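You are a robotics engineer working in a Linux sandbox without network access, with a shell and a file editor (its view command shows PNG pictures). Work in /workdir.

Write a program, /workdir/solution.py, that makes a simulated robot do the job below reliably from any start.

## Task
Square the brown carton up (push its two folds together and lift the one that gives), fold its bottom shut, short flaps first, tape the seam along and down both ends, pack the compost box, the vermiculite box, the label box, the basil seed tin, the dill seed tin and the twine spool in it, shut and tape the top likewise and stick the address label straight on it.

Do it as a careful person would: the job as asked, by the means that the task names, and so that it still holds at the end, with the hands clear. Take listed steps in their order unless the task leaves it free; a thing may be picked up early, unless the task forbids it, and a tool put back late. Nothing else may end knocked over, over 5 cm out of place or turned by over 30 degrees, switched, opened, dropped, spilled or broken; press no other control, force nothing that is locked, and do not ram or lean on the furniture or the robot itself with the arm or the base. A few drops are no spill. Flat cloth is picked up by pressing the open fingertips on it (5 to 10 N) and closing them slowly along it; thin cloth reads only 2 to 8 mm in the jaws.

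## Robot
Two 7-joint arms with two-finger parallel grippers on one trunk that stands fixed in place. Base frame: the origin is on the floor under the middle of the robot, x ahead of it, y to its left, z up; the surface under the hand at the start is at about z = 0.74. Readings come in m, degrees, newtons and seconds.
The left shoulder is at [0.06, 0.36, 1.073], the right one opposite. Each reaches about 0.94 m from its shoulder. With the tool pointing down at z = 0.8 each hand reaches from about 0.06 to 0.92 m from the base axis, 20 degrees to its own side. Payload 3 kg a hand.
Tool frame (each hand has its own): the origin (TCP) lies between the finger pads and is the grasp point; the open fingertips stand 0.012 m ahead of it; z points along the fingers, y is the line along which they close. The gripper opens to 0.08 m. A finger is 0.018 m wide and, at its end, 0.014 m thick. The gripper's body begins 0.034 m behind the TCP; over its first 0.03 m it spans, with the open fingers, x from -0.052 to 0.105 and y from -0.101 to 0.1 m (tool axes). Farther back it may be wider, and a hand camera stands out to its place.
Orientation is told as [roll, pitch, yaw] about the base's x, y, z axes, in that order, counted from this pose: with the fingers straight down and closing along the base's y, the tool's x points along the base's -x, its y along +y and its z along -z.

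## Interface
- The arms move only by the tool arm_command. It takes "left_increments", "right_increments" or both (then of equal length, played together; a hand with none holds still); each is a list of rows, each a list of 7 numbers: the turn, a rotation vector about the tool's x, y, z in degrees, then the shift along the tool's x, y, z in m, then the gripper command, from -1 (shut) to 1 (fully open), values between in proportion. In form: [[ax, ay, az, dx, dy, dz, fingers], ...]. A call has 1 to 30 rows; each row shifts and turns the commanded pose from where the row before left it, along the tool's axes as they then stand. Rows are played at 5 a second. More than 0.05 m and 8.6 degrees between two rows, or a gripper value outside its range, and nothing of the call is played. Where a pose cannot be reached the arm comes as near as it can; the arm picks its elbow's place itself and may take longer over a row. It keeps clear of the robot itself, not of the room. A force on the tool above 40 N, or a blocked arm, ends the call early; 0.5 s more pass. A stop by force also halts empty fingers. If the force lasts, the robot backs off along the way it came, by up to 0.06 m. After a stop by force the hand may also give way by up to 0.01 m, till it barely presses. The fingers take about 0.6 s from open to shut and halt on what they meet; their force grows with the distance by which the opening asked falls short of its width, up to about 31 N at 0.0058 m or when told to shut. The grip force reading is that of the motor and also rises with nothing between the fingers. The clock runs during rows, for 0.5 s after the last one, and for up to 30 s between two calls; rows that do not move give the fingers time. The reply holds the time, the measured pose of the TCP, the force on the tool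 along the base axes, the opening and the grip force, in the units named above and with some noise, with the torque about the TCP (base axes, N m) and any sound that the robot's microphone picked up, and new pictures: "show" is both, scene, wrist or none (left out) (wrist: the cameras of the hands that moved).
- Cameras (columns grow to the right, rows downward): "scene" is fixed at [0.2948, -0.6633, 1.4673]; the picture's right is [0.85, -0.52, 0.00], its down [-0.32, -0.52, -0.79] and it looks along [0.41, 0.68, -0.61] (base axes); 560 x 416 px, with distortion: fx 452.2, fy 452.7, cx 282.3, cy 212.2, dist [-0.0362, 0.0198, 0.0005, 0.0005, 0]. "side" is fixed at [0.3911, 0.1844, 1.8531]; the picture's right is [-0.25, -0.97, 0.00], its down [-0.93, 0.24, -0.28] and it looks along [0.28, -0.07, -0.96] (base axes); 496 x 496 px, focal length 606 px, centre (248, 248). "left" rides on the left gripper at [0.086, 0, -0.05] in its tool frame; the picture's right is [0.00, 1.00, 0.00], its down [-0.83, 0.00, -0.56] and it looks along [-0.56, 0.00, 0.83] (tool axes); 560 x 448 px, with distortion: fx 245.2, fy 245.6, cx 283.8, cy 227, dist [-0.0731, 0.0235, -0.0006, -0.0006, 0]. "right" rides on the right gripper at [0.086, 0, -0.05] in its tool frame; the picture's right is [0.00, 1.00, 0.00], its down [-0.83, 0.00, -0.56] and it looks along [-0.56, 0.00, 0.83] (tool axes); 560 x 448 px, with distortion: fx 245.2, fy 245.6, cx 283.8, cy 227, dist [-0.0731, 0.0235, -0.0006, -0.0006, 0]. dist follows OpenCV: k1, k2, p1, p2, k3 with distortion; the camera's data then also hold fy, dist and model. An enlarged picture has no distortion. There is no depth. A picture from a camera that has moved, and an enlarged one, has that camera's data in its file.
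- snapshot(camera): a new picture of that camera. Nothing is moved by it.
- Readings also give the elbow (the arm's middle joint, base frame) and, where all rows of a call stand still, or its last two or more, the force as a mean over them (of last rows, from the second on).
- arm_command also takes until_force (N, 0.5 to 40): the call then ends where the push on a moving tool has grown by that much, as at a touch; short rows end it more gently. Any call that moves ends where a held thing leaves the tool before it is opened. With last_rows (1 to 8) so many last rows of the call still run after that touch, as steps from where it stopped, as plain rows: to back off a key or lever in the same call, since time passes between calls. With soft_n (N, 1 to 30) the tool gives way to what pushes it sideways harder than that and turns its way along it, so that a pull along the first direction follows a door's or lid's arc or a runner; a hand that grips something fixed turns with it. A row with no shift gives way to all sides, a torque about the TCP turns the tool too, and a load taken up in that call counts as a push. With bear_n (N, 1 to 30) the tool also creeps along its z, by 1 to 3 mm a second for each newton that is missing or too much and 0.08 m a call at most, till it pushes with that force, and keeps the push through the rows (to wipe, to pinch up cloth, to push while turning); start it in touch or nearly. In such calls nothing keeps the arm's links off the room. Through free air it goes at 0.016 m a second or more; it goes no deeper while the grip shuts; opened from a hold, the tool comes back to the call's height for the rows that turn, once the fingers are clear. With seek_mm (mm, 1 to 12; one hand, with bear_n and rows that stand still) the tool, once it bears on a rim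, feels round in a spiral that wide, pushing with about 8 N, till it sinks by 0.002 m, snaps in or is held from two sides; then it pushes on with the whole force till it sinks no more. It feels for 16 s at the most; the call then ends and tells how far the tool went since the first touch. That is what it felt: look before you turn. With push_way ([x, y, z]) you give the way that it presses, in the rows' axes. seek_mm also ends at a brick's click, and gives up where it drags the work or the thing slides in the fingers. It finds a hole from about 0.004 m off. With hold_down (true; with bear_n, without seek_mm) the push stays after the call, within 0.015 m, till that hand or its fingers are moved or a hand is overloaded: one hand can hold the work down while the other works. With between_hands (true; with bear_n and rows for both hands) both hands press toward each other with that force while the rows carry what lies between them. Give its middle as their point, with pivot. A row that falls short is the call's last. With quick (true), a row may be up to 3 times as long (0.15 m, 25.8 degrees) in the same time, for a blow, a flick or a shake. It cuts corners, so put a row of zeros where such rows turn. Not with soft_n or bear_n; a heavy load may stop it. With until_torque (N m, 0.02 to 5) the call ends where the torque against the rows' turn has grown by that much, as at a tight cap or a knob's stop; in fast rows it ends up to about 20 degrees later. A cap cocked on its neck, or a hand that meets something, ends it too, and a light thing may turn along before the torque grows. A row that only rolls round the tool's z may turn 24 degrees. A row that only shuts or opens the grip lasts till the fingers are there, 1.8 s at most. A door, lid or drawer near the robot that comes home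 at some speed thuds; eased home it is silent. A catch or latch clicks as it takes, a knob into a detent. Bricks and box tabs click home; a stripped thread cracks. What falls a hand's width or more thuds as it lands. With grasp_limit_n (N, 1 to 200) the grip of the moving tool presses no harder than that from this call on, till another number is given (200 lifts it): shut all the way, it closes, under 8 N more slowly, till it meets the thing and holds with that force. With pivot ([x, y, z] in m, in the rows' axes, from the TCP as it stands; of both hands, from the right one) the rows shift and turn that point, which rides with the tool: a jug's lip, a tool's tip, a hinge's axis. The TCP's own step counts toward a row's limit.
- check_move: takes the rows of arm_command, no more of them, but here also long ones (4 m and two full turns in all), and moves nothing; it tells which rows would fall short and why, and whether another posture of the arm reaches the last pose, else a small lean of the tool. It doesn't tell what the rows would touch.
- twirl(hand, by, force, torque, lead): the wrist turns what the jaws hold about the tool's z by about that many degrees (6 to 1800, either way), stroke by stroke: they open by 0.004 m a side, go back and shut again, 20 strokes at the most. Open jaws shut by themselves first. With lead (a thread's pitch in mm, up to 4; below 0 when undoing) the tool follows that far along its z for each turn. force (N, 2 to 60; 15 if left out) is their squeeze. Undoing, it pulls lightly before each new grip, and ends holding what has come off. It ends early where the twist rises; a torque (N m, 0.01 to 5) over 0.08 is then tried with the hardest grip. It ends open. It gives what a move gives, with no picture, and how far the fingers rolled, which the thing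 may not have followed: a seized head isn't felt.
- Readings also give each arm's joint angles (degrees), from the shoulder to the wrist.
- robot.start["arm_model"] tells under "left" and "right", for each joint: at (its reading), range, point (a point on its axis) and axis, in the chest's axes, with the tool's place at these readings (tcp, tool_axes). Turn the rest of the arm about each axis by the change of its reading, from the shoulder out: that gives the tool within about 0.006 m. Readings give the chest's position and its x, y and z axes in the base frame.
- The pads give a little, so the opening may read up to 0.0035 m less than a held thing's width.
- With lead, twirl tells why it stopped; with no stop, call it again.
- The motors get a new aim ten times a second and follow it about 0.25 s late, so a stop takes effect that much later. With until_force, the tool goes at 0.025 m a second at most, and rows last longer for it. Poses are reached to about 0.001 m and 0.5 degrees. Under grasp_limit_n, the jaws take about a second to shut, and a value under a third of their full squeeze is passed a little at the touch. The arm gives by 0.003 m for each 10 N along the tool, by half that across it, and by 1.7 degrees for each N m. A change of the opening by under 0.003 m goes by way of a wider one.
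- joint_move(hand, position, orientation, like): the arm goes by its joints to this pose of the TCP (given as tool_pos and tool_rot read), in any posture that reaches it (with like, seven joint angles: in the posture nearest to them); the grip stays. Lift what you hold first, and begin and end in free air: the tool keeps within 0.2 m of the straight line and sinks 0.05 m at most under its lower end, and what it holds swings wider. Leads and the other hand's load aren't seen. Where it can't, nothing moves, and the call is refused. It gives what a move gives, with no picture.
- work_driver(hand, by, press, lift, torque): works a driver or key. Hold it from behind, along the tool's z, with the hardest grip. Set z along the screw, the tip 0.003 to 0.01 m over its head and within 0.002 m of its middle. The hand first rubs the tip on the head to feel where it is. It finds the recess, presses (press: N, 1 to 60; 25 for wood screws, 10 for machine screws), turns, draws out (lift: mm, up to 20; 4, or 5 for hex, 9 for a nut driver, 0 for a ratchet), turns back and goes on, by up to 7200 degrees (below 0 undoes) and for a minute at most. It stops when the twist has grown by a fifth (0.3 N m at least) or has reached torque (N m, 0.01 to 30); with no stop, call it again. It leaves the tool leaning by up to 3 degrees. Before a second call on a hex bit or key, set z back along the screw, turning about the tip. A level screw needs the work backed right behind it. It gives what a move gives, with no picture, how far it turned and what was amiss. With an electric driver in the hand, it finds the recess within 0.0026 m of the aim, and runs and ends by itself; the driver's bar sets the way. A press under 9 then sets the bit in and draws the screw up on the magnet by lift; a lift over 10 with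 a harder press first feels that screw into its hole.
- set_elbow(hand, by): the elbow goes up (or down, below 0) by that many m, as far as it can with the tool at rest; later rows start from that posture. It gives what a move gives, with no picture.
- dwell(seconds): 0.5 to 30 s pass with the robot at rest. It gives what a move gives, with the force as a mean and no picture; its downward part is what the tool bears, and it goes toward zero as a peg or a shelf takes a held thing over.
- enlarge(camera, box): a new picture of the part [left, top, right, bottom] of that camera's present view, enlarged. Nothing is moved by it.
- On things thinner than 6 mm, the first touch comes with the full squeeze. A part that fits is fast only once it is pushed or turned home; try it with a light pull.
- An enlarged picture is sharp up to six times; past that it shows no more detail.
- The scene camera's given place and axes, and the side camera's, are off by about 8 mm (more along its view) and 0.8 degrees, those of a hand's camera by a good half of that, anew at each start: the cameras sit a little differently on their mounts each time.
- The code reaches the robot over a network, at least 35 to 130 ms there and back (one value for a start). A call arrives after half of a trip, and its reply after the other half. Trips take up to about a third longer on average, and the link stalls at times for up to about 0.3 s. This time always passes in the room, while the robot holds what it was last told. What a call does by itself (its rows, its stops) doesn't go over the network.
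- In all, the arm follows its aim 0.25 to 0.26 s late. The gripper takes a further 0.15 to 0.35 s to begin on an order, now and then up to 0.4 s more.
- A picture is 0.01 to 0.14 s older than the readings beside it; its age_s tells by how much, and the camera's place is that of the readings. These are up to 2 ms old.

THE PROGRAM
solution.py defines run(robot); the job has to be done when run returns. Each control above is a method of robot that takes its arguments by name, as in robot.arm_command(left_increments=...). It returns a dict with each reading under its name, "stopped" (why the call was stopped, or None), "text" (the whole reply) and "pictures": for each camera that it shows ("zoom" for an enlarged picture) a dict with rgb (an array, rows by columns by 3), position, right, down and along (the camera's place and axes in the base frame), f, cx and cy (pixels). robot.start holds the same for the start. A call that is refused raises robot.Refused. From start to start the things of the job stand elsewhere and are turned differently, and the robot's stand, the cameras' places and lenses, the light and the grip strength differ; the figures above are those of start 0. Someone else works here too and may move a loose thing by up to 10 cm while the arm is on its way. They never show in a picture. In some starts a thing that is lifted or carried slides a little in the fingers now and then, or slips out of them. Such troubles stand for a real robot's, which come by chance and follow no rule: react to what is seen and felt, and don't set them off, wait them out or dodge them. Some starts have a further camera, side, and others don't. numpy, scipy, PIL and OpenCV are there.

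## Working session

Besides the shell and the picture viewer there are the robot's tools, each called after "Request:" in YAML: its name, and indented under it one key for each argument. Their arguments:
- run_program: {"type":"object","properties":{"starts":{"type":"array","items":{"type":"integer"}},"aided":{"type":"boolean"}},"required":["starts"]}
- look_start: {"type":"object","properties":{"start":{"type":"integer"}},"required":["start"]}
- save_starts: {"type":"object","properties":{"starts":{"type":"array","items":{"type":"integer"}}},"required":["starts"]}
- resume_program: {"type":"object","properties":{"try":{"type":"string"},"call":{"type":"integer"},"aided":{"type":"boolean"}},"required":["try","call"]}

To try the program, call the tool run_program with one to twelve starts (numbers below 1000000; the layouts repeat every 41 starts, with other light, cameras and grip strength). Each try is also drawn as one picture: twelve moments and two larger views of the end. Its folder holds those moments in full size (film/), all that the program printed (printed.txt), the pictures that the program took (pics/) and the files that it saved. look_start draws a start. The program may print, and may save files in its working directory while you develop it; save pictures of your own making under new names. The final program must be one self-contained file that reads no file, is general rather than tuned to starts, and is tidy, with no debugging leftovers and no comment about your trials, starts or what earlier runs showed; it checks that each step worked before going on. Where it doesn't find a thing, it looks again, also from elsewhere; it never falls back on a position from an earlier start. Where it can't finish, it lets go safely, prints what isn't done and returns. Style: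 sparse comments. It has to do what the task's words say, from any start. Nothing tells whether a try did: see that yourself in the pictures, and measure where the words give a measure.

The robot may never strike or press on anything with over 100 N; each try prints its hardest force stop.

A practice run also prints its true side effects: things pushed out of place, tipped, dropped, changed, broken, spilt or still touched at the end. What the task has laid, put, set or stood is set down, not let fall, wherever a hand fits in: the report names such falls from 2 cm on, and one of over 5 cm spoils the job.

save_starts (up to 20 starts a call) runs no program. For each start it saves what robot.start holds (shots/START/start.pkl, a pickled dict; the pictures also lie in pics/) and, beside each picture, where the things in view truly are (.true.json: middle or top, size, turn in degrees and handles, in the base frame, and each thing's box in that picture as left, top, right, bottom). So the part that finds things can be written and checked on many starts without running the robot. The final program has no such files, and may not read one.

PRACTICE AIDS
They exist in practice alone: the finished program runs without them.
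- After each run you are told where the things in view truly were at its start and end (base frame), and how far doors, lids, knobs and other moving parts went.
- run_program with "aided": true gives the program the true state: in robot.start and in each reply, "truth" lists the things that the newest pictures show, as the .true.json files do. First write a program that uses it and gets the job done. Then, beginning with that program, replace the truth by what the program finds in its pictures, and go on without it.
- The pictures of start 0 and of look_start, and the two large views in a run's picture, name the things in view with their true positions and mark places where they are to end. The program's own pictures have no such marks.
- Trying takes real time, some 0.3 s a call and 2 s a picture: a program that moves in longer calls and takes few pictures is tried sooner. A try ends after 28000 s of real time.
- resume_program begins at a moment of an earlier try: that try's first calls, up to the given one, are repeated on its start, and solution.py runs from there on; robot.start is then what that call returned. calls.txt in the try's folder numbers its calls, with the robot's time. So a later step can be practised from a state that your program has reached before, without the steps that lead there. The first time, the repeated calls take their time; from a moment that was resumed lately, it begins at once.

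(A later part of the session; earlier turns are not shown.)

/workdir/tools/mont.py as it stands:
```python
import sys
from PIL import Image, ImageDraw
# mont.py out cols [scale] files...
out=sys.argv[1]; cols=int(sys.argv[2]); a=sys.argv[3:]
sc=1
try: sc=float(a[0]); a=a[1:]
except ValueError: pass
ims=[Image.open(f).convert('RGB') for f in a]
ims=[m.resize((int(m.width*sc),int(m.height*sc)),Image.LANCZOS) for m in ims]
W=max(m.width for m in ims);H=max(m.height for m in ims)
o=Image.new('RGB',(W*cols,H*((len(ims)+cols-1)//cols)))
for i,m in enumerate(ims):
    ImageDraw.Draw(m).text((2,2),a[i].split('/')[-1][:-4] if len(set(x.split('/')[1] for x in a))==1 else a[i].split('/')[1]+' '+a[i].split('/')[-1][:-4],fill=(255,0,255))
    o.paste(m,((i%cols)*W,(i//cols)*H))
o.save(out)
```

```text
truly, at the start (base frame, m): brown carton middle [0.552, -0.183, 0.742], turned -164.0 degrees; compost box middle [0.628, 0.089, 0.76], turned 70.0 degrees; brown carton inside top [0.54, -0.14, 0.818], turned -164.0 degrees; vermiculite box middle [0.472, 0.161, 0.758], turned 168.0 degrees; label box middle [0.708, 0.18, 0.75], turned 173.0 degrees; basil seed tin middle [0.571, 0.317, 0.752], turned 162.0 degrees; dill seed tin middle [0.772, 0.25, 0.752], turned -162.0 degrees; twine spool middle [0.498, 0.311, 0.76], turned 106.0 degrees; address label middle [0.808, -0.491, 0.815], turned -65.0 degrees; brown carton left wall middle [0.581, -0.175, 0.748], turned to 2.0 degrees (shut 90.0, open 0.0); brown carton left top flap middle [0.604, -0.256, 0.748], turned to 0.0 degrees (shut 90.0, open 0.0); brown carton front top flap middle [0.576, -0.268, 0.742], turned to 0.0 degrees (shut 90.0, open 0.0); brown carton left bottom flap middle [0.557, -0.093, 0.748], turned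 to 0.0 degrees (shut 90.0, open 0.0); brown carton front bottom flap middle [0.527, -0.098, 0.742], turned to 0.0 degrees (shut 90.0, open 0.0); brown carton back wall middle [0.408, -0.224, 0.751], turned to 178.0 degrees (shut 90.0, open 0.0); brown carton back top flap middle [0.432, -0.31, 0.751], turned to 0.0 degrees (shut 90.0, open 0.0)
truly, at the end (base frame, m): compost box middle [0.628, 0.089, 0.76], turned 70.0 degrees; brown carton inside top [0.54, -0.14, 0.818], turned -164.0 degrees; vermiculite box middle [0.472, 0.161, 0.758], turned 168.0 degrees; label box middle [0.708, 0.18, 0.75], turned 173.0 degrees; basil seed tin middle [0.571, 0.317, 0.752], turned 162.0 degrees; dill seed tin middle [0.772, 0.25, 0.752], turned -162.0 degrees; twine spool middle [0.498, 0.311, 0.76], turned 106.0 degrees; address label middle [0.808, -0.491, 0.815], turned -65.0 degrees; brown carton back wall middle [0.408, -0.224, 0.751], turned to 178.0 degrees (shut 90.0, open 0.0); brown carton back bottom flap middle [0.383, -0.139, 0.751], turned to 0.0 degrees (shut 90.0, open 0.0); brown carton right wall middle [0.379, -0.233, 0.744], turned to 2.0 degrees (shut 90.0, open 0.0); brown carton back top flap middle [0.432, -0.31, 0.751], turned to 0.0 degrees (shut 90.0, open 0.0); brown carton left wall middle [0.581, -0.175, 0.748], turned to 2.0 degrees (shut 90.0, open 0.0); brown carton right bottom flap middle [0.355, -0.151, 0.744], turned to -0.0 degrees (shut 90.0, open 0.0); brown carton right top flap middle [0.402, -0.314, 0.744], turned to -0.0 degrees (shut 90.0, open 0.0); brown carton front bottom flap middle [0.527, -0.098, 0.742], turned to 0.0 degrees (shut 90.0, open 0.0)
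truly, parts that move: brown carton left wall turns from 90 (shut) to 0 (open) degrees: 2 at the start, 2 to 2 on the way, 2 at the end; brown carton left top flap turns from 90 (shut) to 0 (open) degrees: 0 at the start, 0 to 0 on the way, 0 at the end; brown carton front top flap turns from 90 (shut) to 0 (open) degrees: 0 at the start, 0 to 0 on the way, 0 at the end; brown carton left bottom flap turns from 90 (shut) to 0 (open) degrees: 0 at the start, 0 to 0 on the way, 0 at the end; brown carton front bottom flap turns from 90 (shut) to 0 (open) degrees: 0 at the start, 0 to 0 on the way, 0 at the end; brown carton back wall turns from 90 (shut) to 0 (open) degrees: 178 at the start, 178 to 178 on the way, 178 at the end; brown carton back top flap turns from 90 (shut) to 0 (open) degrees: 0 at the start, 0 to 0 on the way, 0 at the end; brown carton right wall turns from 90 (shut) to 0 (open) degrees: 2 at the start, 2 to 2 on the way, 2 at the end

start 11: the program ran to its end; ended at 12 s after 6 calls; force stops 0; side effects: none; picture: runs/042_start11/film.png
truly, at the start (base frame, m): brown carton middle [0.482, 0.021, 0.742], turned -58.0 degrees; compost box middle [0.518, 0.267, 0.76], turned -88.0 degrees; brown carton inside top [0.444, -0.003, 0.818], turned -58.0 degrees; vermiculite box middle [0.659, 0.117, 0.758], turned -84.0 degrees; label box middle [0.754, -0.1, 0.75], turned 73.0 degrees; basil seed tin middle [0.618, 0.239, 0.752], turned -21.0 degrees; dill seed tin middle [0.856, 0.288, 0.752], turned 105.0 degrees; twine spool middle [0.7, 0.28, 0.76], turned 39.0 degrees; address label middle [0.838, -0.389, 0.815], turned -75.0 degrees; brown carton back bottom flap middle [0.485, -0.153, 0.751], turned to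 0.0 degrees (shut 90.0, open 0.0); brown carton back wall middle [0.56, -0.107, 0.751], turned to 178.0 degrees (shut 90.0, open 0.0); brown carton back top flap middle [0.636, -0.061, 0.751], turned to 0.0 degrees (shut 90.0, open 0.0); brown carton left top flap middle [0.538, 0.091, 0.748], turned to 0.0 degrees (shut 90.0, open 0.0); brown carton left wall middle [0.466, 0.046, 0.748], turned to 2.0 degrees (shut 90.0, open 0.0); brown carton front top flap middle [0.558, 0.067, 0.742], turned to 0.0 degrees (shut 90.0, open 0.0); red tape gun middle [0.668, -0.441, 0.769], turned -93.0 degrees
truly, at the end (base frame, m): brown carton middle [0.482, 0.021, 0.742], turned -58.0 degrees; compost box middle [0.518, 0.267, 0.76], turned -88.0 degrees; brown carton inside top [0.444, -0.003, 0.818], turned -58.0 degrees; vermiculite box middle [0.659, 0.117, 0.758], turned -84.0 degrees; label box middle [0.754, -0.1, 0.75], turned 73.0 degrees; basil seed tin middle [0.618, 0.239, 0.752], turned -21.0 degrees; dill seed tin middle [0.856, 0.288, 0.752], turned 105.0 degrees; twine spool middle [0.7, 0.28, 0.76], turned 39.0 degrees; address label middle [0.838, -0.389, 0.815], turned -75.0 degrees; brown carton back bottom flap middle [0.485, -0.153, 0.751], turned to 0.0 degrees (shut 90.0, open 0.0); brown carton back wall middle [0.56, -0.107, 0.751], turned to 178.0 degrees (shut 90.0, open 0.0); brown carton left top flap middle [0.538, 0.091, 0.748], turned to 0.0 degrees (shut 90.0, open 0.0); brown carton left wall middle [0.466, 0.046, 0.748], turned to 2.0 degrees (shut 90.0, open 0.0); brown carton front top flap middle [0.558, 0.067, 0.742], turned to 0.0 degrees (shut 90.0, open 0.0); brown carton front bottom flap middle [0.406, -0.026, 0.742], turned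 to 0.0 degrees (shut 90.0, open 0.0); brown carton left bottom flap middle [0.394, 0.002, 0.748], turned to 0.0 degrees (shut 90.0, open 0.0)
truly, parts that move: brown carton back bottom flap turns from 90 (shut) to 0 (open) degrees: 0 at the start, 0 to 0 on the way, 0 at the end; brown carton back wall turns from 90 (shut) to 0 (open) degrees: 178 at the start, 178 to 178 on the way, 178 at the end; brown carton back top flap turns from 90 (shut) to 0 (open) degrees: 0 at the start, 0 to 0 on the way, 0 at the end; brown carton left top flap turns from 90 (shut) to 0 (open) degrees: 0 at the start, 0 to 0 on the way, 0 at the end; brown carton left wall turns from 90 (shut) to 0 (open) degrees: 2 at the start, 2 to 2 on the way, 2 at the end; brown carton front top flap turns from 90 (shut) to 0 (open) degrees: 0 at the start, 0 to 0 on the way, 0 at the end; brown carton front bottom flap turns from 90 (shut) to 0 (open) degrees: 0 at the start, 0 to 0 on the way, 0 at the end; brown carton left bottom flap turns from 90 (shut) to 0 (open) degrees: 0 at the start, 0 to 0 on the way, 0 at the end

start 12: the program ran to its end; ended at 13 s after 6 calls; force stops 0; side effects: none; picture: runs/042_start12/film.png
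truly, at the start (base frame, m): brown carton middle [0.584, -0.068, 0.742], turned -165.0 degrees; compost box middle [0.567, 0.17, 0.76], turned 90.0 degrees; brown carton inside top [0.572, -0.025, 0.818], turned -165.0 degrees; vermiculite box middle [0.692, 0.111, 0.758], turned -71.0 degrees; label box middle [0.931, 0.366, 0.75], turned 45.0 degrees; basil seed tin middle [0.733, 0.348, 0.752], turned -6.0 degrees; dill seed tin middle [0.708, 0.197, 0.752], turned 179.0 degrees; twine spool middle [0.784, 0.18, 0.76], turned -146.0 degrees; address label middle [0.913, -0.448, 0.815], turned -61.0 degrees; brown carton left top flap middle [0.636, -0.142, 0.748], turned to 0.0 degrees (shut 90.0, open 0.0); brown carton front top flap middle [0.608, -0.153, 0.742], turned to 0.0 degrees (shut 90.0, open 0.0); brown carton left wall middle [0.613, -0.06, 0.748], turned to 2.0 degrees (shut 90.0, open 0.0); brown carton back top flap middle [0.463, -0.193, 0.751], turned to 0.0 degrees (shut 90.0, open 0.0); brown carton left bottom flap middle [0.591, 0.022, 0.748], turned to 0.0 degrees (shut 90.0, open 0.0); brown carton front bottom flap middle [0.561, 0.018, 0.742], turned to 0.0 degrees (shut 90.0, open 0.0); brown carton back wall middle [0.44, -0.107, 0.751], turned to 178.0 degrees (shut 90.0, open 0.0)
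truly, at the end (base frame, m): brown carton middle [0.584, -0.068, 0.742], turned -165.0 degrees; compost box middle [0.567, 0.17, 0.76], turned 90.0 degrees; brown carton inside top [0.572, -0.025, 0.818], turned -165.0 degrees; vermiculite box middle [0.692, 0.111, 0.758], turned -71.0 degrees; label box middle [0.931, 0.366, 0.75], turned 45.0 degrees; basil seed tin middle [0.733, 0.348, 0.752], turned -6.0 degrees; dill seed tin middle [0.708, 0.197, 0.752], turned 179.0 degrees; twine spool middle [0.784, 0.18, 0.76], turned -146.0 degrees; address label middle [0.913, -0.448, 0.815], turned -61.0 degrees; brown carton back top flap middle [0.463, -0.193, 0.751], turned to 0.0 degrees (shut 90.0, open 0.0); brown carton back wall middle [0.44, -0.107, 0.751], turned to 178.0 degrees (shut 90.0, open 0.0); brown carton front top flap middle [0.608, -0.153, 0.742], turned to 0.0 degrees (shut 90.0, open 0.0); brown carton back bottom flap middle [0.416, -0.022, 0.751], turned to 0.0 degrees (shut 90.0, open 0.0); brown carton left top flap middle [0.636, -0.142, 0.748], turned to 0.0 degrees (shut 90.0, open 0.0); brown carton left wall middle [0.613, -0.06, 0.748], turned to 2.0 degrees (shut 90.0, open 0.0); brown carton front bottom flap middle [0.561, 0.018, 0.742], turned to 0.0 degrees (shut 90.0, open 0.0)
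truly, parts that move: brown carton left top flap turns from 90 (shut) to 0 (open) degrees: 0 at the start, 0 to 0 on the way, 0 at the end; brown carton front top flap turns from 90 (shut) to 0 (open) degrees: 0 at the start, 0 to 0 on the way, 0 at the end; brown carton left wall turns from 90 (shut) to 0 (open) degrees: 2 at the start, 2 to 2 on the way, 2 at the end; brown carton back top flap turns from 90 (shut) to 0 (open) degrees: 0 at the start, 0 to 0 on the way, 0 at the end; brown carton left bottom flap turns from 90 (shut) to 0 (open) degrees: 0 at the start, 0 to 0 on the way, 0 at the end; brown carton front bottom flap turns from 90 (shut) to 0 (open) degrees: 0 at the start, 0 to 0 on the way, 0 at the end; brown carton back wall turns from 90 (shut) to 0 (open) degrees: 178 at the start, 178 to 178 on the way, 178 at the end; brown carton back bottom flap turns from 90 (shut) to 0 (open) degrees: 0 at the start, 0 to 0 on the way, 0 at the end
```

```bash
cd /workdir; ls runs | tail -12 | tr '\n' ' '; ls runs/$(ls runs | tail -1) runs/$(ls runs | tail -1)/pics | tr '\n' ' '; cat runs/$(ls runs | tail -1)/log.txt; stat -c '%y %n' runs/*/survey.pkl
```

```text
042_start1 042_start10 042_start11 042_start12 042_start2 042_start3 042_start4 042_start5 042_start6 042_start7 042_start8 042_start9 runs/042_start9: calls.txt film film.png log.txt pics printed.txt solution.py survey.pkl  runs/042_start9/pics: 000_left.json 000_left.png 000_right.json 000_right.png 000_scene.json 000_scene.png 000_side.json 000_side.png 002_left.json 002_left.png 002_right.json 002_right.png 003_left.json 003_left.png 003_right.json 003_right.png 005_left.json 005_left.png 005_right.json 005_right.png 006_left.json 006_left.png 006_right.json 006_right.png 008_left.json 008_left.png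 008_right.json 008_right.png  t 3.2 | l [0.444, 0.25, 1.116] F[0.3, -0.4, 0.5] g0.0801 | r [0.444, -0.249, 1.115] F[-1.4, -0.3, -0.2] g0.0797
 t 5.2 | l [0.557, 0.341, 1.114] F[0.2, -0.6, 0.1] g0.0801 | r [0.558, -0.341, 1.114] F[0.2, -0.8, 0.0] g0.0797
 t 7.5 | l [0.654, 0.372, 1.121] F[0.1, 0.2, 0.1] g0.0801 | r [0.653, -0.373, 1.12] F[0.3, 0.2, -0.1] g0.0797
 t 10.5 | l [0.641, 0.232, 1.11] F[0.0, 0.3, 0.5] g0.0801 | r [0.641, -0.232, 1.111] F[0.0, -0.1, -0.4] g0.0797
 t 12.7 | l [0.461, 0.201, 1.067] F[-0.1, -0.8, 0.5] g0.0801 | r [0.462, -0.202, 1.066] F[0.5, 0.7, -0.4] g0.0797
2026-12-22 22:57:10.805700735 +0000 runs/042_start1/survey.pkl
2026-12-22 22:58:02.477698414 +0000 runs/042_start10/survey.pkl
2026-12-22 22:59:09.013695426 +0000 runs/042_start11/survey.pkl
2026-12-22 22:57:11.845700688 +0000 runs/042_start12/survey.pkl
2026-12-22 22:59:11.481695315 +0000 runs/042_start2/survey.pkl
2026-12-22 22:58:04.737698313 +0000 runs/042_start3/survey.pkl
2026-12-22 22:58:08.789698131 +0000 runs/042_start4/survey.pkl
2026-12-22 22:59:12.665695262 +0000 runs/042_start5/survey.pkl
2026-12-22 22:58:06.381698239 +0000 runs/042_start6/survey.pkl
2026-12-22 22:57:04.537701016 +0000 runs/042_start7/survey.pkl
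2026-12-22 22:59:11.005695337 +0000 runs/042_start8/survey.pkl
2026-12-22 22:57:10.689700740 +0000 runs/042_start9/survey.pkl
```

```bash
cd /workdir
d=runs/042_start9/pics; python3 tools/mont.py tmp/a.png 4 0.6 $d/00[2-8]_left.png $d/00[2-8]_right.png runs/042_start1/pics/006_left.png runs/042_start4/pics/006_right.png
```

```text
(no output)
```

View /workdir/tmp/a.png

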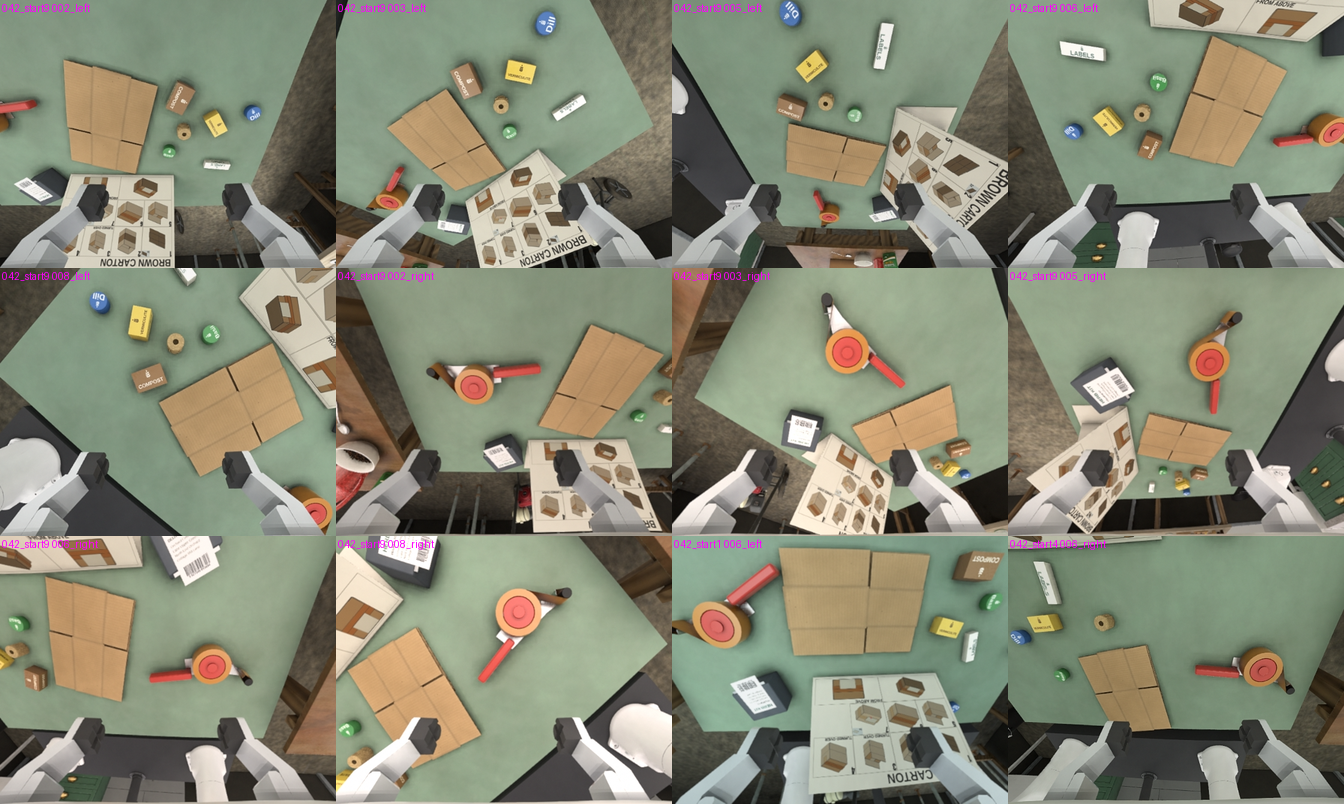

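```bash
cd /workdir && ls . tools tmp runs | head -150
```

```text
.:
exp.py
lib0.py
log.txt
pics
runs
shots
solution.py
start0
tmp
tools

runs:
004_start1
005_start0
006_start0
007_start0
008_start0
009_start0
010_start0
011_start0
012_start0
013_start0
014_start0
015_start0
016_start0
017_start0
018_start0
019_start0
020_start0
021_start0
022_start0
023_start0
024_start0
025_start0
026_start0
027_start0
028_start0
029_start0
030_start0
031_start0
032_start0
033_start0
034_start0
035_start0
036_start0
037_start0
038_start0
039_start0
040_start0
041_start0
042_start1
042_start10
042_start11
042_start12
042_start2
042_start3
042_start4
042_start5
042_start6
042_start7
042_start8
042_start9

tmp:
a.png
b.png
exp_label.py
exp_pack.py
exp_tape2.py
exp_top.py
lay.py
x.py

tools:
aik.py
cam.py
kin.py
mont.py
summ.py
```

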